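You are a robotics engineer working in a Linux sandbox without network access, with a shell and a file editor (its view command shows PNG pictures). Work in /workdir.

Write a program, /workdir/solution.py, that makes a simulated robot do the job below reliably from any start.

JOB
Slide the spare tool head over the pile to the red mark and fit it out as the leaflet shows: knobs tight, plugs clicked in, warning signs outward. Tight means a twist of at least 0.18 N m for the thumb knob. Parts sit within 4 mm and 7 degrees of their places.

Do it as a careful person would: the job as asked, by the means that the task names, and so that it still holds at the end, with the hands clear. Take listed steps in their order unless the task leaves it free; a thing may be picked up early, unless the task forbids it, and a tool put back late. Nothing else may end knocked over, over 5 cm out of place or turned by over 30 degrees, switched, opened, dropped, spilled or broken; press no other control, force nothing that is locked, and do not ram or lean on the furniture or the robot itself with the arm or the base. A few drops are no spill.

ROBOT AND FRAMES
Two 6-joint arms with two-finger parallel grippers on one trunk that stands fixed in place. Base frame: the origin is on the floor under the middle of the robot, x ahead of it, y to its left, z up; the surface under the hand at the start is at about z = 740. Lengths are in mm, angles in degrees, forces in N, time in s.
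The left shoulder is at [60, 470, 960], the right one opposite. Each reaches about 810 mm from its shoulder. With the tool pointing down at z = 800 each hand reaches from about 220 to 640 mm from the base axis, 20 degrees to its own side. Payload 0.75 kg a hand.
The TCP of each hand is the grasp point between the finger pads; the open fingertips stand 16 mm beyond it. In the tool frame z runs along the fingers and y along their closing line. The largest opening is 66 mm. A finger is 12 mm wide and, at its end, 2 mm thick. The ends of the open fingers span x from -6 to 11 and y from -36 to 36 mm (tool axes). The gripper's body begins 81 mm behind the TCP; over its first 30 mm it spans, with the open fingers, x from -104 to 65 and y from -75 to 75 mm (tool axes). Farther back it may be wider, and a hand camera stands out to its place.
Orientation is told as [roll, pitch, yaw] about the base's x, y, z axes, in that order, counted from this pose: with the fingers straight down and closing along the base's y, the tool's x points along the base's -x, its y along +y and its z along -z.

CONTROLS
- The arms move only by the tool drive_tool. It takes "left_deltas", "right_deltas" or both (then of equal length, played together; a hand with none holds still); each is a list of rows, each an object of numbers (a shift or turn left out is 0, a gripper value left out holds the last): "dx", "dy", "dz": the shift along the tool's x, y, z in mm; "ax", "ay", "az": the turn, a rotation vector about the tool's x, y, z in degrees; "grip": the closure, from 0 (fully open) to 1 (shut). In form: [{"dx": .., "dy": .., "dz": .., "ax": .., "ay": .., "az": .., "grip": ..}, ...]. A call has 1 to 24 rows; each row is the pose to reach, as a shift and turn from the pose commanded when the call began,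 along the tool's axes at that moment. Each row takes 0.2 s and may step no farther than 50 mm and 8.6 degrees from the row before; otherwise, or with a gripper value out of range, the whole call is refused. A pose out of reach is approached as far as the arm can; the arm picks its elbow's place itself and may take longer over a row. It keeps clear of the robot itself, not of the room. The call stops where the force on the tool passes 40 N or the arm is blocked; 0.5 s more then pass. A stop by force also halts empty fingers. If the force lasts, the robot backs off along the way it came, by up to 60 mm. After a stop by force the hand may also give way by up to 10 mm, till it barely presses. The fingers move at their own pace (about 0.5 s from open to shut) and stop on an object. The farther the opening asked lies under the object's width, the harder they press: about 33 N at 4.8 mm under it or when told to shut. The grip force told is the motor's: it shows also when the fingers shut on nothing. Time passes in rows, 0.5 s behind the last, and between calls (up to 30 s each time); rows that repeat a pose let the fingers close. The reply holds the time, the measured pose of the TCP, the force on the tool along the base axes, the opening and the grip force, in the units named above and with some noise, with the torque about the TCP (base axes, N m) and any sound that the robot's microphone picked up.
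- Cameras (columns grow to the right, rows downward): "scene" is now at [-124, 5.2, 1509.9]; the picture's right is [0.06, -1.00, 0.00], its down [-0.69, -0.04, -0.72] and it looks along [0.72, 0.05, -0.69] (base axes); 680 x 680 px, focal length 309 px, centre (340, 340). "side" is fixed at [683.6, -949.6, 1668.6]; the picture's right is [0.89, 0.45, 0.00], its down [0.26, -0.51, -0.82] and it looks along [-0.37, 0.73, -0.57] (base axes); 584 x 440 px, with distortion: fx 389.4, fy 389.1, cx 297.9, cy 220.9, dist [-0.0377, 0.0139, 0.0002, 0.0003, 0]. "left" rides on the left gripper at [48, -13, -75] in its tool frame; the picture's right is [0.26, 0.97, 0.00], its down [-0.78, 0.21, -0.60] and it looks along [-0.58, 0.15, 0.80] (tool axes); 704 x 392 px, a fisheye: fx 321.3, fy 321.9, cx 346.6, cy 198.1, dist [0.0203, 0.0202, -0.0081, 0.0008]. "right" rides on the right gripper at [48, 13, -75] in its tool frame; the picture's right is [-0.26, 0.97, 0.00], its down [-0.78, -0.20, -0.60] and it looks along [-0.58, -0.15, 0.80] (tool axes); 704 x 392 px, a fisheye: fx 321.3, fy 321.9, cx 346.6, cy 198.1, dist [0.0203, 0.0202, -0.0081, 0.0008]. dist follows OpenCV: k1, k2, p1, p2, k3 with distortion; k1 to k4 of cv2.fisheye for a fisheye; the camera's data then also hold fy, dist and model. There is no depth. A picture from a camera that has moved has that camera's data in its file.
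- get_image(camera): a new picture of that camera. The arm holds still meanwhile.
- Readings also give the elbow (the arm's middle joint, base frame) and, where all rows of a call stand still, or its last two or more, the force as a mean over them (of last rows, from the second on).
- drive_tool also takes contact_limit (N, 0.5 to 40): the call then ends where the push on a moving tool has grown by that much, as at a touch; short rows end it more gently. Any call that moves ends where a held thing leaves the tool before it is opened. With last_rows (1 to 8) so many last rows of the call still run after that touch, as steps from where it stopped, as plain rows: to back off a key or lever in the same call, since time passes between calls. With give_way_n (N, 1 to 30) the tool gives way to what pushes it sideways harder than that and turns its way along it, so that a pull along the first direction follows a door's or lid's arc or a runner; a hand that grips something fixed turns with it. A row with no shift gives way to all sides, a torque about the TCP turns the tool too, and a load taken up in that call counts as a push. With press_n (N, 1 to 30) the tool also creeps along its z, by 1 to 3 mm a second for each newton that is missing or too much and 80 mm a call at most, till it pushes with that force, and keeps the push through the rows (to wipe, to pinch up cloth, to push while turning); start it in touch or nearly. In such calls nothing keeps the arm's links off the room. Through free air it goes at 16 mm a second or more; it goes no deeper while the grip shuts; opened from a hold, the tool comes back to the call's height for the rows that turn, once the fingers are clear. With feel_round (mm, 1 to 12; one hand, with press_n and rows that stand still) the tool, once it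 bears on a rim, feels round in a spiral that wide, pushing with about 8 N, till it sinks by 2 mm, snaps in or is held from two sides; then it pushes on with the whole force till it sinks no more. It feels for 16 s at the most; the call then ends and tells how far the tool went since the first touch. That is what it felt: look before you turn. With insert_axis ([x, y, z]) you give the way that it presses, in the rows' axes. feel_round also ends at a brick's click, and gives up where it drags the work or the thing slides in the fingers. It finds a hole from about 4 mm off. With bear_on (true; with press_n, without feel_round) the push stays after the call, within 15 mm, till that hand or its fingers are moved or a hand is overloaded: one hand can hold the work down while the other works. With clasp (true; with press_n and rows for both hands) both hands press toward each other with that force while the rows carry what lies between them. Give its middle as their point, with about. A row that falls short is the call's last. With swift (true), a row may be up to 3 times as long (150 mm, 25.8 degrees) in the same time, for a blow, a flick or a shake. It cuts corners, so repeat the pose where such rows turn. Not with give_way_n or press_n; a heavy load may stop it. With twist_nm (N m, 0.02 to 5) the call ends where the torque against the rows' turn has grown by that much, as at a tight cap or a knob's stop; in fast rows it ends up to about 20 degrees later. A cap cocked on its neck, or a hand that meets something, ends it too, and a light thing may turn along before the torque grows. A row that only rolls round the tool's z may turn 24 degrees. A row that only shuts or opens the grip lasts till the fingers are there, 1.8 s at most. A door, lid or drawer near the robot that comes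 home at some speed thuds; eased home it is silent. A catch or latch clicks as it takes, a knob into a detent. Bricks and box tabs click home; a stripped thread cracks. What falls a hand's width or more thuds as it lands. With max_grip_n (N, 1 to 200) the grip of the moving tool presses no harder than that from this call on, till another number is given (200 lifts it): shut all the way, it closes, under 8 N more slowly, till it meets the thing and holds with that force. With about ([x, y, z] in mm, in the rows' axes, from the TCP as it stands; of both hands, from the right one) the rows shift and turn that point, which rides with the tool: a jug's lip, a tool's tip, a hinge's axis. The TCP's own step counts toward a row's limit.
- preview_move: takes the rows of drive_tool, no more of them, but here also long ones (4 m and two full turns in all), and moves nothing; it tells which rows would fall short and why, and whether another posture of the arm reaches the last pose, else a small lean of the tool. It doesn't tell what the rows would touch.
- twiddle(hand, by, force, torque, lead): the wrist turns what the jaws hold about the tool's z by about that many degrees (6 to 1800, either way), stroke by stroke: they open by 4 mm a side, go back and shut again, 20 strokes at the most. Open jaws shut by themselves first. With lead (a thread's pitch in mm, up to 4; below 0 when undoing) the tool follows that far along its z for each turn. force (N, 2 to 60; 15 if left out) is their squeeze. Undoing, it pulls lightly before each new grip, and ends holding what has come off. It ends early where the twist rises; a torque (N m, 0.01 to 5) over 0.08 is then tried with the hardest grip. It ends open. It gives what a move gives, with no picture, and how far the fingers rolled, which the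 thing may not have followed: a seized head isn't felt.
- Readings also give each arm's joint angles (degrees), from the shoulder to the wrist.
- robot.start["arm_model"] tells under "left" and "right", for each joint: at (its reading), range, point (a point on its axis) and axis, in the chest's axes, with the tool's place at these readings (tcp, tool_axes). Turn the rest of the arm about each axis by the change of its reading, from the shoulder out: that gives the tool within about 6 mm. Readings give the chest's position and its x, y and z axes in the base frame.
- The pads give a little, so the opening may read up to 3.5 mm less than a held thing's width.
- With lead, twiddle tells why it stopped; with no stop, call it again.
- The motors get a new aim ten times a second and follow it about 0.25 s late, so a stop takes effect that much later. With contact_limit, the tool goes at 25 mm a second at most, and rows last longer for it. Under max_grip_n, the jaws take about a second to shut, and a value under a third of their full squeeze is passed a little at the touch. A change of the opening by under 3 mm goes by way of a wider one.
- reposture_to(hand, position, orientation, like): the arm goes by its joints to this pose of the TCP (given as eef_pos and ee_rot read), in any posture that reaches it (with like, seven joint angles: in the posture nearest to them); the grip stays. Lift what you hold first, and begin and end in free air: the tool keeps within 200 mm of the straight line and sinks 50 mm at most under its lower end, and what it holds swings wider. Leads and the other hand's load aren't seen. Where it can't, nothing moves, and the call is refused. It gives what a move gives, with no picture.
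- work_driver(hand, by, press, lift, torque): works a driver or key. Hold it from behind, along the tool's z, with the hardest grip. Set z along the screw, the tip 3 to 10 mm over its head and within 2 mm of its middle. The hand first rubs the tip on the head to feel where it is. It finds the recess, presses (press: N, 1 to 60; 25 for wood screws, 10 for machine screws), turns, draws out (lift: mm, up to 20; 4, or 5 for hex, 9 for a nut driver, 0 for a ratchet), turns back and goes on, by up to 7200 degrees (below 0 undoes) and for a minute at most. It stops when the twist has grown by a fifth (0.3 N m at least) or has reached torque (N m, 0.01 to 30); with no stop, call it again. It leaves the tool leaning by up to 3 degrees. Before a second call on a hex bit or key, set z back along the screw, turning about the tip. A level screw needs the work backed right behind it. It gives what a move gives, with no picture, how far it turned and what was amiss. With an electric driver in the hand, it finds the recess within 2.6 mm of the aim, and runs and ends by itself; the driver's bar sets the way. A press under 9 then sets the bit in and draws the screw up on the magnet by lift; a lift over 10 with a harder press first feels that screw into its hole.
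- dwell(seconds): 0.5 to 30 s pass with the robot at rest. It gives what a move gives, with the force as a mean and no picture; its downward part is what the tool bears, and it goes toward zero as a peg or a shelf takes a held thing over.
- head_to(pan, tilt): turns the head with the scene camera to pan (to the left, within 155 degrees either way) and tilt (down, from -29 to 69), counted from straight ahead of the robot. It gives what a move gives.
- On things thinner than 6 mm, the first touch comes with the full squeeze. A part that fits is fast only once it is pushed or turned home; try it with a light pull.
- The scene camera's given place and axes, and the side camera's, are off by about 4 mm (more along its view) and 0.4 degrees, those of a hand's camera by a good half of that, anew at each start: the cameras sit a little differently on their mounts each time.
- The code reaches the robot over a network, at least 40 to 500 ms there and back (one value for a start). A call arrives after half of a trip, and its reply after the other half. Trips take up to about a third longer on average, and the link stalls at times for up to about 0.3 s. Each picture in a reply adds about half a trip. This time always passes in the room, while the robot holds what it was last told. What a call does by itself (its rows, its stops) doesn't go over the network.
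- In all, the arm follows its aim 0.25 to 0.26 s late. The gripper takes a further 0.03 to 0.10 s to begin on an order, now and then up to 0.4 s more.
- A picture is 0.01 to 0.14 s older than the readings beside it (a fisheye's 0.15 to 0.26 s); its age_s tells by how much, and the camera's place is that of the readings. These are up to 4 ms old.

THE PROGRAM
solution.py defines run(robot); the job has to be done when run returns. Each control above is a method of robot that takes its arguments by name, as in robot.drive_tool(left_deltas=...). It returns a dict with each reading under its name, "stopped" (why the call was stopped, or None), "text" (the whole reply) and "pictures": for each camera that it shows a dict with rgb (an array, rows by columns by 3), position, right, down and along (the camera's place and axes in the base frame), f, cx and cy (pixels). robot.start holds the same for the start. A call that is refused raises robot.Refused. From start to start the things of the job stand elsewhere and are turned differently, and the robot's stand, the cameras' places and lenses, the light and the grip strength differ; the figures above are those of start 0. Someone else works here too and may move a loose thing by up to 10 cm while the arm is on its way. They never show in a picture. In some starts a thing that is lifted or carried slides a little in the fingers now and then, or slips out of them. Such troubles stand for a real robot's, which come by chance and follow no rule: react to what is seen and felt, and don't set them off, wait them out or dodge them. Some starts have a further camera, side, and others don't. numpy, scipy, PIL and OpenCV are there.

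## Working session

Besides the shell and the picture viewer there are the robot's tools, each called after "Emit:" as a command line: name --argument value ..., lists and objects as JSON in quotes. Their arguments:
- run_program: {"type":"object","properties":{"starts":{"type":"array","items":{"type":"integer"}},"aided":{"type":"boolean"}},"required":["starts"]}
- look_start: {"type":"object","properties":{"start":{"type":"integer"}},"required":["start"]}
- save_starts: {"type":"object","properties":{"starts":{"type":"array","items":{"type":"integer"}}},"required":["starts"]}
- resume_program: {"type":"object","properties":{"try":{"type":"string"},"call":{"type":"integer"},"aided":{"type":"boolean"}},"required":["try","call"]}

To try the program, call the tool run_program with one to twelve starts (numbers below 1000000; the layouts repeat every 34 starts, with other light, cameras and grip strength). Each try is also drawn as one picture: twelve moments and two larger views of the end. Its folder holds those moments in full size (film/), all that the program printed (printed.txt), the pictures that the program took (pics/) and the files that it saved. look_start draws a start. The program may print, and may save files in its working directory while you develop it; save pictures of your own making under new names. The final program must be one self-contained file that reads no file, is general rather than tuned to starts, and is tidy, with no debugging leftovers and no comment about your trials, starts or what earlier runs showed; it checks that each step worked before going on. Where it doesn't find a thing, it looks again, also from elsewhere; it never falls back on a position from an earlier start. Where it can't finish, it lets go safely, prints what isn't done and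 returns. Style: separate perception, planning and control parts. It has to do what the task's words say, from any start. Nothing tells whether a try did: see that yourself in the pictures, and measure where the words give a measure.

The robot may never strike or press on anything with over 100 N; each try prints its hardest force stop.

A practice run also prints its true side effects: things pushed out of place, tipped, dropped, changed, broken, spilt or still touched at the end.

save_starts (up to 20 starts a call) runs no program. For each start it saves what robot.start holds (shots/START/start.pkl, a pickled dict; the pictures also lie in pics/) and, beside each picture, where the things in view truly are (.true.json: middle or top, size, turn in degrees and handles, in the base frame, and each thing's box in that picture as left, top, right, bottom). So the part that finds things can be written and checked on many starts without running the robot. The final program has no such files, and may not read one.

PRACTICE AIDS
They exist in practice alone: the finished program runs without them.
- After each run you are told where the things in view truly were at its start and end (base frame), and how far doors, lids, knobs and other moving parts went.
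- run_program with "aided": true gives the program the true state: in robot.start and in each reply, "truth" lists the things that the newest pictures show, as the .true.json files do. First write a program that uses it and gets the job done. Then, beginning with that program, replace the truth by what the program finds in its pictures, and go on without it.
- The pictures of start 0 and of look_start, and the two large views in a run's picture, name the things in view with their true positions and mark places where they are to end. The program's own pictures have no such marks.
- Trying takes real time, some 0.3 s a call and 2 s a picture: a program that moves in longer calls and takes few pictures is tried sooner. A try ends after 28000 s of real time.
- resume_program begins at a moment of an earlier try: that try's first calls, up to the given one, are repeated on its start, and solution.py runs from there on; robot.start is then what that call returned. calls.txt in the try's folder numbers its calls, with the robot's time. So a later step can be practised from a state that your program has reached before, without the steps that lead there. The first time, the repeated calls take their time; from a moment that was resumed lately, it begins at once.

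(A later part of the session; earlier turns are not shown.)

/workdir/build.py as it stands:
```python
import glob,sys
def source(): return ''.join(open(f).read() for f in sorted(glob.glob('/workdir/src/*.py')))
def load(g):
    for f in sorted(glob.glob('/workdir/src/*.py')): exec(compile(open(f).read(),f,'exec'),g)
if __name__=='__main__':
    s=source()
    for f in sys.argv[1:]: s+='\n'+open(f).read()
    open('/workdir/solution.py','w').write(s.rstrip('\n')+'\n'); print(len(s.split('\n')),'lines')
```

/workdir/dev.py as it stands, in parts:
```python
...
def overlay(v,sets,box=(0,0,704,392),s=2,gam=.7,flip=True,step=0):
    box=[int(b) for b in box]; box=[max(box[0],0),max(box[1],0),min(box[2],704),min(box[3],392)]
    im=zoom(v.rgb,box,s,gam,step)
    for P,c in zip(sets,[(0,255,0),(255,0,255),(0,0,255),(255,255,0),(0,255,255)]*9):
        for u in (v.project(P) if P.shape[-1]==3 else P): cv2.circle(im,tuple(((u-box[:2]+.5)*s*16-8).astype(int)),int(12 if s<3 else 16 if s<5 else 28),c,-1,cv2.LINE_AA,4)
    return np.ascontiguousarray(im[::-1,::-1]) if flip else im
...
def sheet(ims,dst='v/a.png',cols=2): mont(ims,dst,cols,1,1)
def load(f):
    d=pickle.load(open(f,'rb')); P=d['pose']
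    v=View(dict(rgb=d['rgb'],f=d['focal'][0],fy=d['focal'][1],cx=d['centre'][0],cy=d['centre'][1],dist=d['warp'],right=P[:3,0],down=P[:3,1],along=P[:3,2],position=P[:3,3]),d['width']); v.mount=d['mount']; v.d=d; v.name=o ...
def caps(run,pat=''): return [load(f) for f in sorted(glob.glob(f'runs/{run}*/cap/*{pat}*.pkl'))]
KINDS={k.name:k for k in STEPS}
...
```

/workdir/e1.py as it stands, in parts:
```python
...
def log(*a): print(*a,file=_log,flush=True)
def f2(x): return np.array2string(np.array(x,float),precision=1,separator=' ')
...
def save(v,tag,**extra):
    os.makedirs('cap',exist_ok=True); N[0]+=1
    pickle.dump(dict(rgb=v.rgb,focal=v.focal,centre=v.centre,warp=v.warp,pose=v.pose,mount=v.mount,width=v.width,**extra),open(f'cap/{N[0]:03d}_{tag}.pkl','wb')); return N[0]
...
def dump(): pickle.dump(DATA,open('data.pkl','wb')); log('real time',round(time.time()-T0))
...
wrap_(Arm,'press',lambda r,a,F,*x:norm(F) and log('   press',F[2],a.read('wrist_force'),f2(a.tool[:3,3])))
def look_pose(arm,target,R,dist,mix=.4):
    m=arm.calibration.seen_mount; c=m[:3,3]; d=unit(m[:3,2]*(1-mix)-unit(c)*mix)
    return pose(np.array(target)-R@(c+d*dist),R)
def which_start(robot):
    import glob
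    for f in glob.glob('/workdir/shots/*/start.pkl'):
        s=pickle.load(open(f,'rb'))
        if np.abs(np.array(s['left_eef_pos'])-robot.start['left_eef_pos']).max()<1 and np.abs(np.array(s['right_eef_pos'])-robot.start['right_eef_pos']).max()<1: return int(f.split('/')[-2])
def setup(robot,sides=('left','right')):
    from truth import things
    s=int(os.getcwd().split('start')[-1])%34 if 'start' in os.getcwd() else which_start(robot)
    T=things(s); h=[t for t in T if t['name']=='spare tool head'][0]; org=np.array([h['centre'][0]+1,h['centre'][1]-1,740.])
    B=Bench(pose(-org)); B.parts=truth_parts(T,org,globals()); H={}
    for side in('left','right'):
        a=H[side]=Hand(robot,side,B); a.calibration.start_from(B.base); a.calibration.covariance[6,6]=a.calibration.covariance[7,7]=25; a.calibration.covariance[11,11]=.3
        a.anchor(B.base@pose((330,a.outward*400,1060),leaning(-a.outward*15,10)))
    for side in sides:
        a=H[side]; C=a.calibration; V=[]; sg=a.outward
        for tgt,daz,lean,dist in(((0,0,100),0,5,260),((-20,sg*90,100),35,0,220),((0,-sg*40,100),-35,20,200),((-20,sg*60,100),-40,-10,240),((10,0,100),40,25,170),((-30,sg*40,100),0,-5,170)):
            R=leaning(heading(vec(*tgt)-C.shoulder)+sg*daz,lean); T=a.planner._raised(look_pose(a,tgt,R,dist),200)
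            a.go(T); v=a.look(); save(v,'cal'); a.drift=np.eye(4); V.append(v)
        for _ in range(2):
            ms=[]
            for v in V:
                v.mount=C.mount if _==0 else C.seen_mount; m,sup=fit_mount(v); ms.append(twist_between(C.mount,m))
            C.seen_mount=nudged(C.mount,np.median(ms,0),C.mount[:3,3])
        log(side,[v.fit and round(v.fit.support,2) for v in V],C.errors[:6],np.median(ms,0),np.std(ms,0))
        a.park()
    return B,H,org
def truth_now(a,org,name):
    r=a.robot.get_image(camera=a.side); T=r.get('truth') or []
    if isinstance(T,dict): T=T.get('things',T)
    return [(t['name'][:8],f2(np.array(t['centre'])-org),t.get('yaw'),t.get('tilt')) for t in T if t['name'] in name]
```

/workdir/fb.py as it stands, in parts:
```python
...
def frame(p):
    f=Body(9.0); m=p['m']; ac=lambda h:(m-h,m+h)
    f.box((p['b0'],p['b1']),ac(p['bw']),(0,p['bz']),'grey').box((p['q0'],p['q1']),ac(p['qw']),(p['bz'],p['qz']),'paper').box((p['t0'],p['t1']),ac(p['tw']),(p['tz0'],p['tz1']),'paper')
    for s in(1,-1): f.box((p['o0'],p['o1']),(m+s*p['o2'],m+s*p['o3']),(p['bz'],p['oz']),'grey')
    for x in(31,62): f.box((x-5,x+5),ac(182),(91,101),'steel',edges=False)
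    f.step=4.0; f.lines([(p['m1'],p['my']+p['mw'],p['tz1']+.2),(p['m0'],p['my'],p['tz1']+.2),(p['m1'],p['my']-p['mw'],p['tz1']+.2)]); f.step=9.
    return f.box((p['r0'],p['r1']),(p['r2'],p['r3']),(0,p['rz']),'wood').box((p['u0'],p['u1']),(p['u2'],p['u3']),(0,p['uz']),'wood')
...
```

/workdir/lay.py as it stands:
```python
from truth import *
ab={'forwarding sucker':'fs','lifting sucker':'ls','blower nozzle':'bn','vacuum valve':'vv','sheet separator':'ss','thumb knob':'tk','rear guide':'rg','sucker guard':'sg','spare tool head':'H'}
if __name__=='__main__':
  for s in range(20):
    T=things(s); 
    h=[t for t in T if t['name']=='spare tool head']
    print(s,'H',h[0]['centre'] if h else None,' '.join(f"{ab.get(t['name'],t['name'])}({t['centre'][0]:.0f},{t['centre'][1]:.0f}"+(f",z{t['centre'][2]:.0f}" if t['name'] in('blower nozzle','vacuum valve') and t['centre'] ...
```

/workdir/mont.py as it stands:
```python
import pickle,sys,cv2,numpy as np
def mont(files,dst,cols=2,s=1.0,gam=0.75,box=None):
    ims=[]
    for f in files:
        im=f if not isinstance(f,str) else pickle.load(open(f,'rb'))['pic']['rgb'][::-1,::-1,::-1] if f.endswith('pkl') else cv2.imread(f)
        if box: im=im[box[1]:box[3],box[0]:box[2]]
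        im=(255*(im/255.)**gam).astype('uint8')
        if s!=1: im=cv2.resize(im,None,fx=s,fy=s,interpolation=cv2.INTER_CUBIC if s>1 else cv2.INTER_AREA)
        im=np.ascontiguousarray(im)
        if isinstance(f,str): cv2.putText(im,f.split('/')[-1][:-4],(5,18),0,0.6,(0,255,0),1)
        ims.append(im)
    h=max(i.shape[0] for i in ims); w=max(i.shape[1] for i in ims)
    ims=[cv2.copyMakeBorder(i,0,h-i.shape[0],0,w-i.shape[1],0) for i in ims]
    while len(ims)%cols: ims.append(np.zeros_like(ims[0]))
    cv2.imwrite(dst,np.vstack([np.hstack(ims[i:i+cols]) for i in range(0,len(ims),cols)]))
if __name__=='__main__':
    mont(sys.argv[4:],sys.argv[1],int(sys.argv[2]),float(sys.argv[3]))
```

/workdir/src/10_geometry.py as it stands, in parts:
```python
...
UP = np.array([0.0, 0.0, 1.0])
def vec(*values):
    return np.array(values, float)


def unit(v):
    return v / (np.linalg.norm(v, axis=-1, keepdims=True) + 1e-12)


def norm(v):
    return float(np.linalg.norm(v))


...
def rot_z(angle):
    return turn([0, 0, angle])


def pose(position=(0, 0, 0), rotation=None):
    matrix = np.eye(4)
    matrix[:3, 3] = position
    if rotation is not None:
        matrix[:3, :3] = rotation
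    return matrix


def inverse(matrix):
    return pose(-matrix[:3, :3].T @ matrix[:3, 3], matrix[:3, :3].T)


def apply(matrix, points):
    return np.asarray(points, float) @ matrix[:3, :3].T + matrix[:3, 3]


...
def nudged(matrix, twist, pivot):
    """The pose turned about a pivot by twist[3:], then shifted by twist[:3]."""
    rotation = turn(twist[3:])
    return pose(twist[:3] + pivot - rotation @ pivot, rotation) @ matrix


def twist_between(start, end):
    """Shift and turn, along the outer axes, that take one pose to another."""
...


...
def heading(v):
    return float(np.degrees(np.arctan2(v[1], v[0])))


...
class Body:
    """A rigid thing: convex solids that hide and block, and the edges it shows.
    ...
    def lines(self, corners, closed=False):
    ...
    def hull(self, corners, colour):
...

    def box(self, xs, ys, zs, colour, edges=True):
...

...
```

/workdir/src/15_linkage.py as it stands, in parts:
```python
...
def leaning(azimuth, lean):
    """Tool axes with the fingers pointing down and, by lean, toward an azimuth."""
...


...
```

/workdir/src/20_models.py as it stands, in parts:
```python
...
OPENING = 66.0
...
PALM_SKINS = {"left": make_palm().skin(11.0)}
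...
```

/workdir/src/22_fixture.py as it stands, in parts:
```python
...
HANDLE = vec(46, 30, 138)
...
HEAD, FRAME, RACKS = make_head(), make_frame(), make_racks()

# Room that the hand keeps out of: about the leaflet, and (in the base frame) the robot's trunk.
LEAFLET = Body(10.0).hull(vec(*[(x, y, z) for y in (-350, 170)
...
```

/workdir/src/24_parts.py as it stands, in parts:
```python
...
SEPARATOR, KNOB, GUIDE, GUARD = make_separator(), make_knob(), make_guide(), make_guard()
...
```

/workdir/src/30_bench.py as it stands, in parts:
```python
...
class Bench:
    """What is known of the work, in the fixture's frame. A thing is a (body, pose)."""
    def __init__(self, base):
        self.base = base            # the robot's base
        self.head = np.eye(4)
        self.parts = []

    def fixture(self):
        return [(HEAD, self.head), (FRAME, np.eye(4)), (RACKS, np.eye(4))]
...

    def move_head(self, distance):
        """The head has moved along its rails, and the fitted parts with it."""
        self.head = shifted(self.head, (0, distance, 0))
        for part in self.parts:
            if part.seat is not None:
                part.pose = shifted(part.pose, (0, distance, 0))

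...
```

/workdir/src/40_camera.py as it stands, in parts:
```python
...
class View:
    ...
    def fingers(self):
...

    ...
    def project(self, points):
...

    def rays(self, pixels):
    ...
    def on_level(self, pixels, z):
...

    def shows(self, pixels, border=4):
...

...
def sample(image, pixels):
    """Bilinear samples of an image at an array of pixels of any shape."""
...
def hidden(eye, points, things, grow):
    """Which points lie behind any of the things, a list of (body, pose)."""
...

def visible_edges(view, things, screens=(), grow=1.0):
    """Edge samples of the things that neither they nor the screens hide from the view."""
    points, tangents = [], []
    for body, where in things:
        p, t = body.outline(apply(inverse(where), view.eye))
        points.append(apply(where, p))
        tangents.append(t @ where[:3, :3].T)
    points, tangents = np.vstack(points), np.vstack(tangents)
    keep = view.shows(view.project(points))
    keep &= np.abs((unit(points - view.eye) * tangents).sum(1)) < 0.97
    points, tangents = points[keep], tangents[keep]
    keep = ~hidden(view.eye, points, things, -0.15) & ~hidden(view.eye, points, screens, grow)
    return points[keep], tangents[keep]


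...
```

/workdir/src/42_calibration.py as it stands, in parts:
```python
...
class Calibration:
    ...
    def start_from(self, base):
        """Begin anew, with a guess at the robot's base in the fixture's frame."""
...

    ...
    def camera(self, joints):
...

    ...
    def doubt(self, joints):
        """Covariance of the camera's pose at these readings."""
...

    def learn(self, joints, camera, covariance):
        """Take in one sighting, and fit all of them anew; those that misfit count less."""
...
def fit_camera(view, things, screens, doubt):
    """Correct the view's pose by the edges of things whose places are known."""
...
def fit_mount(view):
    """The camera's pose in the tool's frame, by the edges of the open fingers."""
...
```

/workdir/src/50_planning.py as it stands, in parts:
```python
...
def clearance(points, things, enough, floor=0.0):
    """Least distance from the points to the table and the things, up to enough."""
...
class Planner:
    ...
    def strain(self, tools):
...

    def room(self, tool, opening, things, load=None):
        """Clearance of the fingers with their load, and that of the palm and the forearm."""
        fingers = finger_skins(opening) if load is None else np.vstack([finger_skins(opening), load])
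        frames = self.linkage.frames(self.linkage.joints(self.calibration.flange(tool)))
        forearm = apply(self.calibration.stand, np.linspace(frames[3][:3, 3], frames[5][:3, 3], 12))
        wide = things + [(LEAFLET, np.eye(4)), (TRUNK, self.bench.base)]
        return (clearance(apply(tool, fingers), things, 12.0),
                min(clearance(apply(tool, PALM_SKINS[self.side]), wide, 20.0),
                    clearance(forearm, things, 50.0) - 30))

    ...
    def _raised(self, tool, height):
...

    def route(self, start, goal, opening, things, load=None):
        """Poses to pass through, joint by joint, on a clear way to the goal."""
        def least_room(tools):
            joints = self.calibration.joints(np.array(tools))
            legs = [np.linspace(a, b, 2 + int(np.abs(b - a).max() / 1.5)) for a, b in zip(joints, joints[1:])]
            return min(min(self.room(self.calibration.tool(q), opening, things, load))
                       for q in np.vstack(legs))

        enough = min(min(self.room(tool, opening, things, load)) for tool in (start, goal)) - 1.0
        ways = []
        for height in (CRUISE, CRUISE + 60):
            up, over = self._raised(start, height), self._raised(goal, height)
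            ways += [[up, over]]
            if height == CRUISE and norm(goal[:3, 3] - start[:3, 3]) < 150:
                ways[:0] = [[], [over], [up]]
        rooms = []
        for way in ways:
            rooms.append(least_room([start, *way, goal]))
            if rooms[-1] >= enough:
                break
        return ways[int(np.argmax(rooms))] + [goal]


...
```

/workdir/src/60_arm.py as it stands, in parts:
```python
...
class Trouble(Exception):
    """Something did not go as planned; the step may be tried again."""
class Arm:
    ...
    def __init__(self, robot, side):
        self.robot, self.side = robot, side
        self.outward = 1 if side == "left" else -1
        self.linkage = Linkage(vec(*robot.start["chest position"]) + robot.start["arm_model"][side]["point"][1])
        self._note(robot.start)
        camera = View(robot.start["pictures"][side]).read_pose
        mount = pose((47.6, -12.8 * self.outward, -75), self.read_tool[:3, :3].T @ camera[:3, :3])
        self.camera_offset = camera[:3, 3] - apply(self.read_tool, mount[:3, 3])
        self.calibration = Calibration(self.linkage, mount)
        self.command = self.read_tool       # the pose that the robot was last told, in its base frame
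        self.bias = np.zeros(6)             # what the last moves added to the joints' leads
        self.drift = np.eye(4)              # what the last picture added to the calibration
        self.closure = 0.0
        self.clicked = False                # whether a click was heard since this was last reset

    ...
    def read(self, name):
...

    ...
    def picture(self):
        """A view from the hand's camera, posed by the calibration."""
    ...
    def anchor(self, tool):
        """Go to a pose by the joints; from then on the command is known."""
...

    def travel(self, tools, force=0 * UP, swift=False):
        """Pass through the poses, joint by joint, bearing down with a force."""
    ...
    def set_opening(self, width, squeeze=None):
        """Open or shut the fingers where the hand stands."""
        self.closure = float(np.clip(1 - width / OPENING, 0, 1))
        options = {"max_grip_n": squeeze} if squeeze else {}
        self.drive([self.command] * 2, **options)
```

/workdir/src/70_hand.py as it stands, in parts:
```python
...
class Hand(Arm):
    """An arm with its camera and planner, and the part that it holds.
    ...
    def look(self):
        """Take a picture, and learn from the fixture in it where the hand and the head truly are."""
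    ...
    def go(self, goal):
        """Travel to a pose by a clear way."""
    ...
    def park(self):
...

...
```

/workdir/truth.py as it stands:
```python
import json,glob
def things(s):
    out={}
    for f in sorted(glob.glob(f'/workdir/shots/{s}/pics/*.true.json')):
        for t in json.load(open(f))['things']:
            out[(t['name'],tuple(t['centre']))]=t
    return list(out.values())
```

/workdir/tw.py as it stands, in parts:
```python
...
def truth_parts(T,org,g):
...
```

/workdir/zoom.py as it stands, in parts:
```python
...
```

```bash
cd /workdir && python - <<'EOF'
from dev import *
ims=[]
for s in (0,2,4,6,7,11,12,16):
    d=pickle.load(open(f'shots/{s}/start.pkl','rb'))
    im=d['pictures']['left' if s%4 else 'right']['rgb'][::-1,::-1,::-1].copy(); cv2.putText(im,str(s),(5,20),0,.7,(0,255,255),2); ims.append(im)
    print(s,d['left_eef_pos'],d['right_eef_pos'],d['left_ee_rot'],d['chest position'])
sheet(ims,cols=2)
EOF
ls runs/007_start2/cap runs/004_start6/cap
```

```text
0 [331.8, 124.8, 1001.8] [324.1, -142.4, 1049.2] [0.5, 0.4, 0.0] [0.0, 0.0, 960.0]
2 [321.7, 724.7, 1071.3] [325.5, -139.5, 1035.8] [-1.4, 1.4, 0.1] [-0.1, 0.1, 960.0]
4 [282.2, 66.6, 1066.6] [382.3, -284.0, 1042.3] [0.7, 0.3, 0.0] [0.1, 0.1, 959.9]
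6 [340.2, 98.8, 1040.8] [382.9, -313.0, 1039.4] [0.6, 0.5, -0.1] [0.2, 0.1, 960.0]
7 [347.8, 69.7, 1031.4] [317.7, -157.2, 1093.0] [0.7, 0.4, 0.0] [-0.1, -0.0, 960.0]
11 [419.6, 766.9, 987.9] [379.3, -176.0, 1001.6] [-1.1, 1.3, 0.1] [0.1, -0.0, 960.2]
12 [322.5, 146.7, 1031.1] [343.1, -85.3, 1000.1] [0.5, 0.4, -0.1] [0.1, 0.1, 959.9]
16 [282.0, 68.2, 1066.5] [327.4, -260.9, 1124.3] [0.8, 0.4, -0.1] [0.1, 0.1, 960.1]
runs/004_start6/cap:
bn0.pkl
bn0.png
bn1.pkl
bn1.png
bn2.pkl
bn2.png
fs0.pkl
fs0.png
fs1.pkl
fs1.png
fs2.pkl
fs2.png
h10.pkl
h10.png
h11.pkl
h11.png
h15.pkl
h15.png
h16.pkl
h16.png
h18.pkl
h18.png
h19.pkl
h19.png
h20.pkl
h20.png
h3.pkl
h3.png
h4.pkl
h4.png
h9.pkl
h9.png
leaf00.pkl
leaf00.png
leaf01.pkl
leaf01.png
leaf10.pkl
leaf10.png
leaf11.pkl
leaf11.png
leaf20.pkl
leaf20.png
leaf21.pkl
leaf21.png
ls0.pkl
ls0.png
ls1.pkl
ls1.png
ls2.pkl
ls2.png
ls20.pkl
ls20.png
ls21.pkl
ls21.png
ls22.pkl
ls22.png
rg0.pkl
rg0.png
rg1.pkl
rg1.png
rg2.pkl
rg2.png
rg3.pkl
rg3.png
rg4.pkl
rg4.png
rg5.pkl
rg5.png
sg0.pkl
sg0.png
sg1.pkl
sg1.png
sg2.pkl
sg2.png
sg3.pkl
sg3.png
sg4.pkl
sg4.png
sg5.pkl
sg5.png
ss0.pkl
ss0.png
ss1.pkl
ss1.png
ss2.pkl
ss2.png
ss3.pkl
ss3.png
ss4.pkl
ss4.png
ss5.pkl
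ss5.png
tk0.pkl
tk0.png
tk1.pkl
tk1.png
tk2.pkl
tk2.png
tk3.pkl
tk3.png
tk4.pkl
tk4.png
tk5.pkl
tk5.png
vv0.pkl
vv0.png
vv1.pkl
vv1.png

runs/007_start2/cap:
lh0.pkl
lh1.pkl
lh10.pkl
lh11.pkl
lh12.pkl
lh13.pkl
lh14.pkl
lh15.pkl
lh2.pkl
lh3.pkl
lh4.pkl
lh5.pkl
lh6.pkl
lh7.pkl
lh8.pkl
lh9.pkl
ls6_0.pkl
lstart.pkl
lsv0.pkl
lsv1.pkl
lsv2.pkl
lsv3.pkl
lsv4.pkl
lsv5.pkl
lsv6.pkl
rg11_0.pkl
rg11_1.pkl
rg11_2.pkl
rh0.pkl
rh1.pkl
rh10.pkl
rh11.pkl
rh12.pkl
rh13.pkl
rh14.pkl
rh15.pkl
rh2.pkl
rh3.pkl
rh4.pkl
rh5.pkl
rh6.pkl
rh7.pkl
rh8.pkl
rh9.pkl
rstart.pkl
rsv0.pkl
rsv1.pkl
rsv2.pkl
rsv3.pkl
rsv4.pkl
rsv5.pkl
rsv6.pkl
```

View /workdir/v/a.png

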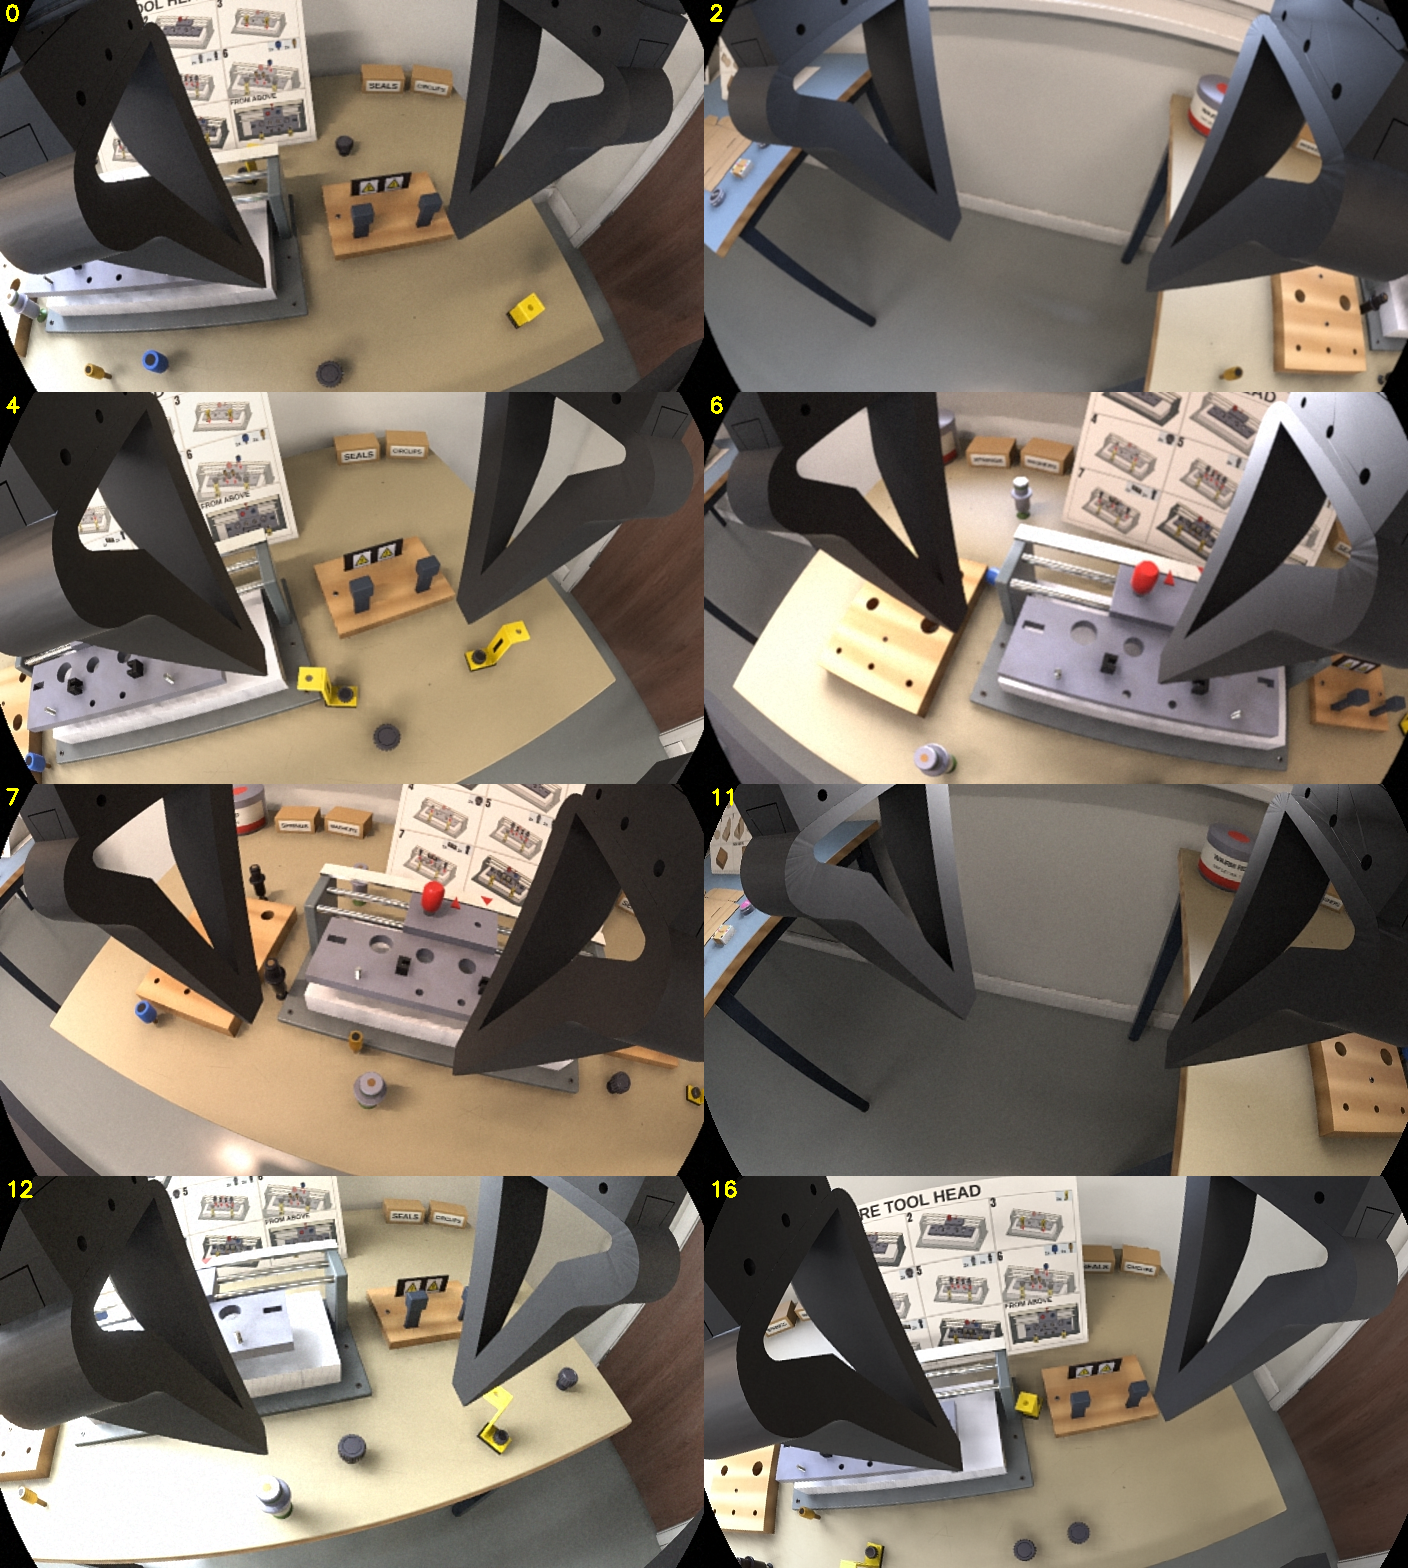

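```bash
cd /workdir && python - <<'EOF'
from dev import *
from truth import things
from lay import ab
for s in range(20):
    T=things(s); h=[t for t in T if t['name']=='spare tool head'][0]; org=np.array([h['centre'][0]+1,h['centre'][1]-1,740.])
    if s==0:
        for t in T:
            if t['name'] not in ab: print({k:v for k,v in t.items() if k!='box'})
    print(s,[( (np.array(t['centre'])-org).tolist(),t.get('yaw'),t.get('tilt'),t.get('size')) for t in T if 'leaf' in t['name'] or 'sheet' in t['name'] and 'sep' not in t['name']])
ims=[]
for s in (4,12,7,0):
    d=pickle.load(open(f'shots/{s}/start.pkl','rb'))
    for c in ('side','scene'):
        if c in d['pictures']: print(s,c,d['pictures'][c]['position'])
EOF
```

```text
0 []
1 []
2 []
3 [([278.0, -112.0, 133.0], -92.0, 0, [420.0, 193.0, 265.0])]
4 []
5 []
6 []
7 []
8 []
9 []
10 []
11 []
12 []
13 []
14 []
15 []
16 []
17 []
18 [([235.0, -104.0, 133.0], -89.0, 0, [420.0, 193.0, 265.0])]
19 []
4 side [-607.6 3005.7 1421.3]
4 scene [ 622.8 -565.4 2329.5]
12 side [ 767.7 2260.1 1185.4]
12 scene [-869.9 3031.3 1688.5]
7 side [-831.2 3016.2 1653.9]
7 scene [ 675.  2066.  1758.7]
0 side [ 683.6 -949.6 1668.6]
0 scene [-124.     5.2 1509.9]
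```

```bash
cd /workdir && python - <<'EOF'
from dev import *
from truth import things
from tw import truth_parts
from lay import ab
for s in range(20):
    T=things(s); h=[t for t in T if t['name']=='spare tool head'][0]; org=np.array([h['centre'][0]+1,h['centre'][1]-1,740.])
    P=truth_parts(T,org,globals()); T=[t for t in T if t['name'] in KINDS]
    print(s,len(P),[(ab[p.kind.name],p.pose[:3,3].round().tolist(),t.get('tilt')) for p,t in zip(P,T) if (abs(p.pose[2,3])>.1 or t.get('tilt',0)>1) and (s==0 or p.kind not in(GUIDE,GUARD))])
A=np.array([t['centre'] for s in range(20) for t in things(s) if t['name'] in KINDS]); print(A.min(0),A.max(0))
EOF
```

```text
0 14 []
1 14 []
2 14 []
3 14 []
4 14 []
5 14 [('bn', [-137.0, 244.0, 3.0], 7)]
6 14 [('vv', [103.0, 202.0, 12.0], 90)]
7 14 []
8 14 []
9 14 []
10 14 []
11 14 []
12 13 []
13 14 []
14 14 []
15 14 []
16 14 [('bn', [97.0, 269.0, 3.0], 7)]
17 14 [('bn', [-137.0, 342.0, 3.0], 7), ('vv', [-13.0, 166.0, 10.0], 0)]
18 14 []
19 14 []
[ 268. -606.  752.] [757. 599. 777.]
```

```bash
cd /workdir && python - <<'EOF'
p='src/22_fixture.py'; s=open(p).read()
a=s.index("# Room that the hand keeps out of")
s=s[:a]+'''# The leaflet leans back on a prop. Till it has been seen, the hands keep out of all its room.
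LEAFLET = Body(9.0).hull(vec(*[(x, y, z) for y in (-210, 210) for x, z in ((0, 0), (132, 265), (136, 0))]), "paper")
LEAFLET.lines([(0, -210, 0), (0, 210, 0), (132, 210, 265), (132, -210, 265)], True)
LEAFLET_ROOM = Body(10.0).hull(vec(*[(x, y, z) for y in (-370, 190)
                                     for x, z in ((110, 0), (240, 270), (430, 270), (430, 0))]), "paper")

# In the base frame: the robot's trunk, the table's height, and the part of the table that is searched.
TRUNK = Body(10.0).box((-200, 125), (-650, 650), (840, 925), "dark", edges=False)
TRUNK.box((-200, 200), (-160, 160), (0, 880), "dark", edges=False)
TABLE_TOP, TABLE_XS, TABLE_YS = 740.0, (245, 805), (-645, 645)
'''
open(p,'w').write(s)

p='src/30_bench.py'; s=open(p).read()
s=s.replace("""        self.parts = []

    def fixture""","""        self.leaflet = LEAFLET_ROOM, np.eye(4)
        self.parts = []

    def fixture""")
s=s.replace("""    def move_head(""","""    def ground(self, spacing):
        \"\"\"A grid of points on whatever a loose part could rest on.\"\"\"
        x, y = np.meshgrid(np.arange(*TABLE_XS, spacing), np.arange(*TABLE_YS, spacing), indexing="ij")
        points = apply(self.base, np.stack([x, y, 0 * x], -1)) * (1, 1, 0)
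        for body in (FRAME, RACKS):
            for corners in body.hull_corners:
                low, high = corners.min(0), corners.max(0)
                on = ((points > low) & (points < high))[..., :2].all(-1) & (high[2] < 50)
                points[on, 2] = np.maximum(points[on, 2], high[2])
        return points

    def move_head(""")
open(p,'w').write(s)

p='src/50_planning.py'; s=open(p).read()
s=s.replace("""        wide = things + [(LEAFLET, np.eye(4)), (TRUNK, self.bench.base)]
        return (clearance(apply(tool, fingers), things, 12.0),
                min(clearance(apply(tool, PALM_SKINS[self.side]), wide, 20.0),""","""        things = things + [self.bench.leaflet, (TRUNK, self.bench.base)]
        return (clearance(apply(tool, fingers), things, 12.0),
                min(clearance(apply(tool, PALM_SKINS[self.side]), things, 20.0),""")
s=s.replace("""                    clearance(forearm, things, 50.0) - 30))""","""                    clearance(forearm, things[:-1], 50.0) - 30))""")
s=s.replace("""    def route(self""",'''    def gaze(self, target, aside, lean, distance):
        """A pose, well over the work, in which the camera sees a point beside the fingertips."""
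        axes = leaning(heading(target - self.calibration.shoulder) + aside, lean)
        eye, along = self.calibration.seen_mount[:3, 3], self.calibration.seen_mount[:3, 2]
        sight = unit(0.6 * along - 0.4 * unit(eye))
        return self._raised(pose(target - axes @ (eye + sight * distance), axes), 200)

    def can_hover(self, tool):
        return self.strain(tool) < np.inf and min(self.room(tool, OPENING, self.bench.things())) >= 12

    def route(self''')
s+='''

class Lookouts:
    """The poses from which one arm can overlook the table, and how well each shows each point."""

    def __init__(self, planner, view, points):
        self.planner, self.tools, self.eyes, shown = planner, [], [], []
        bench, mount, view = planner.bench, planner.calibration.seen_mount, copy.copy(view)
        blocked = finger_mask(view)
        for x, y, z in itertools.product(range(270, 700, 85), range(-560, 561, 112), (290, 350)):
            eye = apply(bench.base, (x, y, TABLE_TOP + z))
            ahead = heading(eye - planner.calibration.shoulder)
            axes = [leaning(ahead + aside, lean) for aside in range(-90, 91, 30) for lean in (-25, -5, 15)]
            tools = np.array([pose(eye - rotation @ mount[:3, 3], rotation) for rotation in axes])
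            tools = tools[planner.strain(tools) < 2.5]
            if len(tools):
                near = ((520 - np.linalg.norm(points - eye, axis=1)) / 200).clip(0, 1)
                near *= ~hidden(eye, points, bench.fixture(), 2.0)
            for tool in tools:
                view.pose = tool @ mount
                pixels = view.project(points)
                shown.append(near * view.shows(pixels, 25) * (sample(blocked, pixels)[:, 0] == 0))
                self.tools.append(tool)
                self.eyes.append(eye)
        self.shown, self.worth = np.array(shown, np.float32), np.ones(len(shown))

    def best(self, wishes):
        """The number and the merit of the pose that shows most of what is wished for."""
        merits = self.shown @ wishes * self.worth
        for number in np.argsort(-merits):
            if self.planner.can_hover(self.tools[number]):
                return number, merits[number]
            self.worth[number] = 0
        return 0, 0.0

    def used(self, number):
        """Later views had better be from elsewhere."""
        self.worth *= np.clip(np.linalg.norm(self.eyes - self.eyes[number], axis=1) / 200, 0.3, 1)
'''
open(p,'w').write(s)

p='src/40_camera.py'; s=open(p).read()
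s=s.replace("""def visible_edges(""",'''def finger_mask(view):
    """An image that is 1 where the fingers stand in the view, and a little beyond."""
    pixels = np.stack(np.meshgrid(*[np.arange(1.5, size, 4) for size in view.size]), -1)
    mask = hidden(view.eye, view.eye + 150 * view.rays(pixels.reshape(-1, 2)), view.fingers(), 2.0)
    return cv2.resize(mask.reshape(pixels.shape[:2]).astype(np.float32), view.rgb.shape[1::-1])


def visible_edges(''')
open(p,'w').write(s)
EOF
cat > src/46_search.py <<'EOF'


# =============================================================================
# Perception: finding the fixture, the leaflet and the parts
# =============================================================================

def red_spots(view):
    """The middles of the largest red patches, as pixels."""
    red, green, blue = np.moveaxis(view.tone, -1, 0)
    mask = (red - np.maximum(green, blue) > 0.5) & (green - blue < 0.25)
    _, _, sizes, middles = cv2.connectedComponentsWithStats(mask.astype(np.uint8))
    areas = sizes[1:, cv2.CC_STAT_AREA]
    return [middles[1 + i] for i in np.argsort(-areas)[:3] if areas[i] > 80]


def find_fixture(view, calibration, joints, yaw):
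    """Start a calibration by the head's red handle, with the fixture turned by about yaw."""
    for pixel in red_spots(view):
        calibration.start_from(np.eye(4))
        view.pose = calibration.camera(joints)
        handle = view.on_level(pixel, TABLE_TOP + HANDLE[2])
        calibration.start_from(pose(HANDLE) @ inverse(pose(handle, rot_z(yaw))))
        view.pose = calibration.camera(joints)
        fit = fit_camera(view, Bench(calibration.base).fixture(), [], calibration.doubt(joints))
        if fit and fit.count > 200:
            calibration.learn(joints, view.pose, fit.covariance)
            return True
    return False
EOF
cat > src/80_job.py <<'EOF'


# =============================================================================
# Control: the job
# =============================================================================

class Job:
    """Goes through the leaflet's steps with both hands, one hand at a time."""

    # For a hand's calibration: a point of the head (y outward), azimuth aside, lean and distance.
    GAZES = [((0, 0, 100), 0, 5, 260), ((-20, 90, 100), 35, 0, 220), ((0, -40, 100), -35, 20, 200),
             ((-20, 60, 100), -40, -10, 240), ((10, 0, 100), 40, 25, 170), ((-30, 40, 100), 0, -5, 170)]

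    def __init__(self, robot):
        self.bench = Bench(np.eye(4))
        self.hands = {side: Hand(robot, side, self.bench) for side in ("left", "right")}
        self.planners = [hand.planner for hand in self.hands.values()]
        self.busy = None            # the hand that is away from its rest
        self.lookouts, self.cells = {}, None

    def use(self, side):
        hand = self.hands[side]
        if self.busy not in (None, hand):
            self.busy.park()
        self.busy = hand
        return hand

    # -- finding things --------------------------------------------------------------

    def locate(self):
        """Find the fixture; from then on all poses are in its frame."""
        for hand in self.hands.values():
            hand.anchor(hand.rest)
        for yaw, side in itertools.product((0, -15, 15), self.hands):
            hand = self.hands[side]
            for y, azimuth in ((250, -35), (150, -35), (300, -10), (150, 0), (50, -30)):
                hand.calibration.start_from(np.eye(4))
                hand.travel([pose((380, hand.outward * y, 1040), leaning(hand.outward * azimuth, 0))])
                if find_fixture(hand.picture(), hand.calibration, hand.joints, yaw):
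                    self.bench.base, self.busy = hand.calibration.stand, hand
                    for other in set(self.hands.values()) - {hand}:
                        other.calibration.start_from(self.bench.base)
                    return
            hand.calibration.start_from(np.eye(4))
            hand.travel([hand.rest])
        raise Trouble("the spare tool head was not found")

    def calibrate(self, hand):
        """Look at the head from several sides, to learn the arm's errors. Returns the views."""
        views, calibration = [], hand.calibration
        for target, aside, lean, distance in self.GAZES:
            for more in (0, 10, 20):
                tool = hand.planner.gaze(vec(*target) * (1, hand.outward, 1), aside * hand.outward,
                                         lean + more, distance)
                if hand.planner.can_hover(tool):
                    hand.go(tool)
                    views.append(hand.look())
                    hand.drift = np.eye(4)
                    break
        if sum(view.fit is not None for view in views) < 3:
            raise Trouble(f"the {hand.side} camera did not make out the head")
        calibration.seen_mount = calibration.mount
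        for _ in range(2):
            for view in views:
                view.mount = calibration.seen_mount
            changes = [twist_between(calibration.mount, fit_mount(view)[0]) for view in views]
            calibration.seen_mount = nudged(calibration.mount, np.median(changes, 0), calibration.mount[:3, 3])
        self.lookouts[hand.side] = Lookouts(hand.planner, views[-1], self.cells)
        return views

    def overlook(self, side, wishes):
        """Take the view that shows most of the wished cells, and lessen the wishes by it."""
        lookouts = self.lookouts[side]
        number, _ = lookouts.best(wishes)
        hand = self.use(side)
        hand.set_opening(OPENING)
        hand.go(lookouts.tools[number])
        lookouts.used(number)
        wishes *= 1 - 0.6 * lookouts.shown[number]
        return hand.look()
EOF
python - <<'EOF'
import re
p='/workdir/src/60_arm.py'; s=open(p).read()
s=s.replace("""        self.closure = float(np.clip(1 - width / OPENING, 0, 1))
        options""","""        closure, self.closure = self.closure, float(np.clip(1 - width / OPENING, 0, 1))
        if closure == self.closure:
            return
        options""")
open(p,'w').write(s)
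p='/workdir/e1.py'; s=open(p).read()
a=s.index("def look_pose"); b=s.index("def which_start"); c=s.index("def setup"); d=s.index("def truth_now")
s=s[:a]+s[d:]
open(p,'w').write(s)
EOF
cat > e5.py <<'EOF'
def run(robot):
    J=Job(robot)
    try:
        J.locate(); log('located',J.busy.side,J.busy.reading['time_s'],f2(J.bench.base[:3,3])); J.cells=J.bench.ground(25).reshape(-1,3)+20*UP
        wishes=np.ones(len(J.cells),np.float32)
        for side in sorted(J.hands,key=lambda s:s!=J.busy.side):
            a=J.use(side); V=J.calibrate(a); log(side,'cal',[v.fit and round(v.fit.support,2) for v in V],a.reading['time_s'],len(J.lookouts[side].tools))
            for v in V: save(v,'cal',base=J.bench.base,fit=v.fit and v.fit.support)
            for i in range(8):
                m=J.lookouts[side].best(wishes)[1]; v=J.overlook(side,wishes); n=save(v,'sv',base=J.bench.base,fit=v.fit and v.fit.support)
                log('  sv',n,round(m),f2(v.eye),v.fit and (round(v.fit.support,2),v.fit.count),f2(twist_between(np.eye(4),a.drift)[3:]),f2(v.eye-a.calibration.camera(a.joints)[:3,3]),a.reading['time_s'])
        log(np.histogram(wishes,(0,.05,.1,.2,.4,.7,1.01))[0]); J.busy.park()
    except Exception: log(traceback.format_exc())
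    dump()
EOF
python build.py e1.py e5.py
```

```text
2003 lines
```

Emit:
run_program --starts '[12]' --aided true

```text
start 12: the program ran to its end; ended at 118 s after 63 calls; force stops 0; side effects: none; picture: runs/027_start12/film.png
truly, at the start (base frame, mm): lifting sucker middle [407.0, 382.0, 777.0], turned 27.0 degrees; forwarding sucker middle [713.0, 109.0, 777.0], turned 45.0 degrees; rear guide middle [595.0, -240.0, 777.0], turned -90.0 degrees; lifting sucker middle [532.0, 486.0, 777.0], turned -18.0 degrees; forwarding sucker middle [387.0, -25.0, 777.0], turned -13.0 degrees; sheet separator middle [413.0, -278.0, 774.0], turned -61.0 degrees; rear guide middle [595.0, -330.0, 777.0], turned -90.0 degrees; sucker guard middle [665.0, -285.0, 764.0], turned -90.0 degrees; blower nozzle middle [450.0, 524.0, 763.0], turned -61.0 degrees; thumb knob middle [449.0, -440.0, 754.0], turned 36.0 degrees; blower nozzle middle [421.0, 298.0, 763.0], turned -128.0 degrees; thumb knob middle [430.0, -110.0, 754.0], turned -173.0 degrees; vacuum valve middle [740.0, 262.0, 761.0], turned -15.0 degrees; spare tool head middle [589.0, 71.0, 836.0], slid to 0.0 (shut 0.0, open 40.0)
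truly, at the end (base frame, mm): lifting sucker middle [407.0, 382.0, 777.0], turned 27.0 degrees; forwarding sucker middle [713.0, 109.0, 777.0], turned 45.0 degrees; sheet separator middle [657.0, -468.0, 774.0], turned -137.0 degrees; rear guide middle [595.0, -240.0, 777.0], turned -90.0 degrees; lifting sucker middle [532.0, 486.0, 777.0], turned -18.0 degrees; forwarding sucker middle [387.0, -25.0, 777.0], turned -13.0 degrees; sheet separator middle [413.0, -278.0, 774.0], turned -61.0 degrees; blower nozzle middle [450.0, 524.0, 763.0], turned -61.0 degrees; thumb knob middle [449.0, -440.0, 754.0], turned 36.0 degrees; blower nozzle middle [421.0, 298.0, 763.0], turned -128.0 degrees; thumb knob middle [430.0, -110.0, 754.0], turned -173.0 degrees; vacuum valve middle [740.0, 262.0, 761.0], turned -15.0 degrees
truly, parts that move: spare tool head slides from 0 (shut) to 40 (open) mm: 0 at the start, 0 to 0 on the way, 0 at the end
```

```bash
cd /workdir && cat runs/027_start12/log.txt; python - <<'EOF'
from dev import *
V=caps('027','sv'); ims=[]
for v in V[::2]:
    im=overlay(v,[visible_edges(v,Bench(np.eye(4)).fixture(),v.fingers())[0]],s=1,gam=1); cv2.putText(im,v.name,(5,18),0,.6,(0,255,255),2); ims.append(im)
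sheet(ims,cols=2)
EOF
```

```text
located left 6.3 [-588.6  -69.  -738.6]
left cal [0.72, 0.7, 0.73, 0.7, 0.71, 0.72] 24.6 773
  sv 7 179 [-235.1  265.2  285.8] (0.54, 142) [ 0. -0. -0.] [-0.2 -0.1  0.3] 28.3
  sv 8 152 [-316.9  -65.6  296.2] (0.76, 816) [-0.1  0.  -0. ] [0.1 0.3 0. ] 32.0
  sv 9 120 [ 18.  267.3 291.4] (0.63, 139) [-0.1 -0.  -0. ] [0.1 0.4 0.9] 36.0
  sv 10 82 [-148.1  491.4  291.4] (0.62, 541) [ 0.1 -0.   0. ] [-0.1 -0.1  0.8] 43.6
  sv 11 76 [-150.3   45.   301. ] (0.7, 358) [ 0.  0. -0.] [ 0.1 -0.4 -0.2] 47.8
  sv 12 45 [-318.9  158.7  289.4] (0.69, 783) [-0. -0. -0.] [-0.   0.1  0.2] 52.3
  sv 13 33 [-320.5  489.4  290.7] (0.63, 305) [ 0.1  0.  -0. ] [-0.1  0.  -0.2] 55.7
  sv 14 26 [-65.1 378.7 291.1] (0.59, 316) [ 0.   0.  -0.1] [-0.1  0.3  0.3] 58.9
right cal [0.69, 0.73, 0.7, 0.71, 0.74, 0.74] 82.0 776
  sv 21 176 [ -63.5 -401.9  290.8] (0.73, 123) [-0. -0. -0.] [-0.1  0.2  0. ] 86.6
  sv 22 120 [-317.9 -406.7  295.4] (0.8, 386) [-0. -0.  0.] [-0.1 -0.2 -0. ] 90.0
  sv 23 98 [ -64.6 -625.9  289.1] (0.76, 316) [ 0. -0. -0.] [ 0.1 -0.1 -0.3] 93.2
  sv 24 68 [-232.8 -182.9  289.8] (0.69, 329) [-0.  -0.   0.1] [ 0.2 -0.1 -0. ] 97.6
  sv 25 51 [-233.2 -628.4  347.2] None [0. 0. 0.] [0. 0. 0.] 101.8
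  sv 26 29 [ -62.1 -293.   299.8] (0.78, 547) [ 0.  -0.1 -0. ] [-0.   0.3 -0.1] 105.3
  sv 27 23 [-318.7  -68.1  290.9] (0.77, 798) [0. 0. 0.] [-0.2 -0.3  0.4] 108.8
  sv 28 21 [  21.2 -515.3  287.4] None [0. 0. 0.] [0. 0. 0.] 114.0
[141 271 266 230 134 154]
real time 78
```

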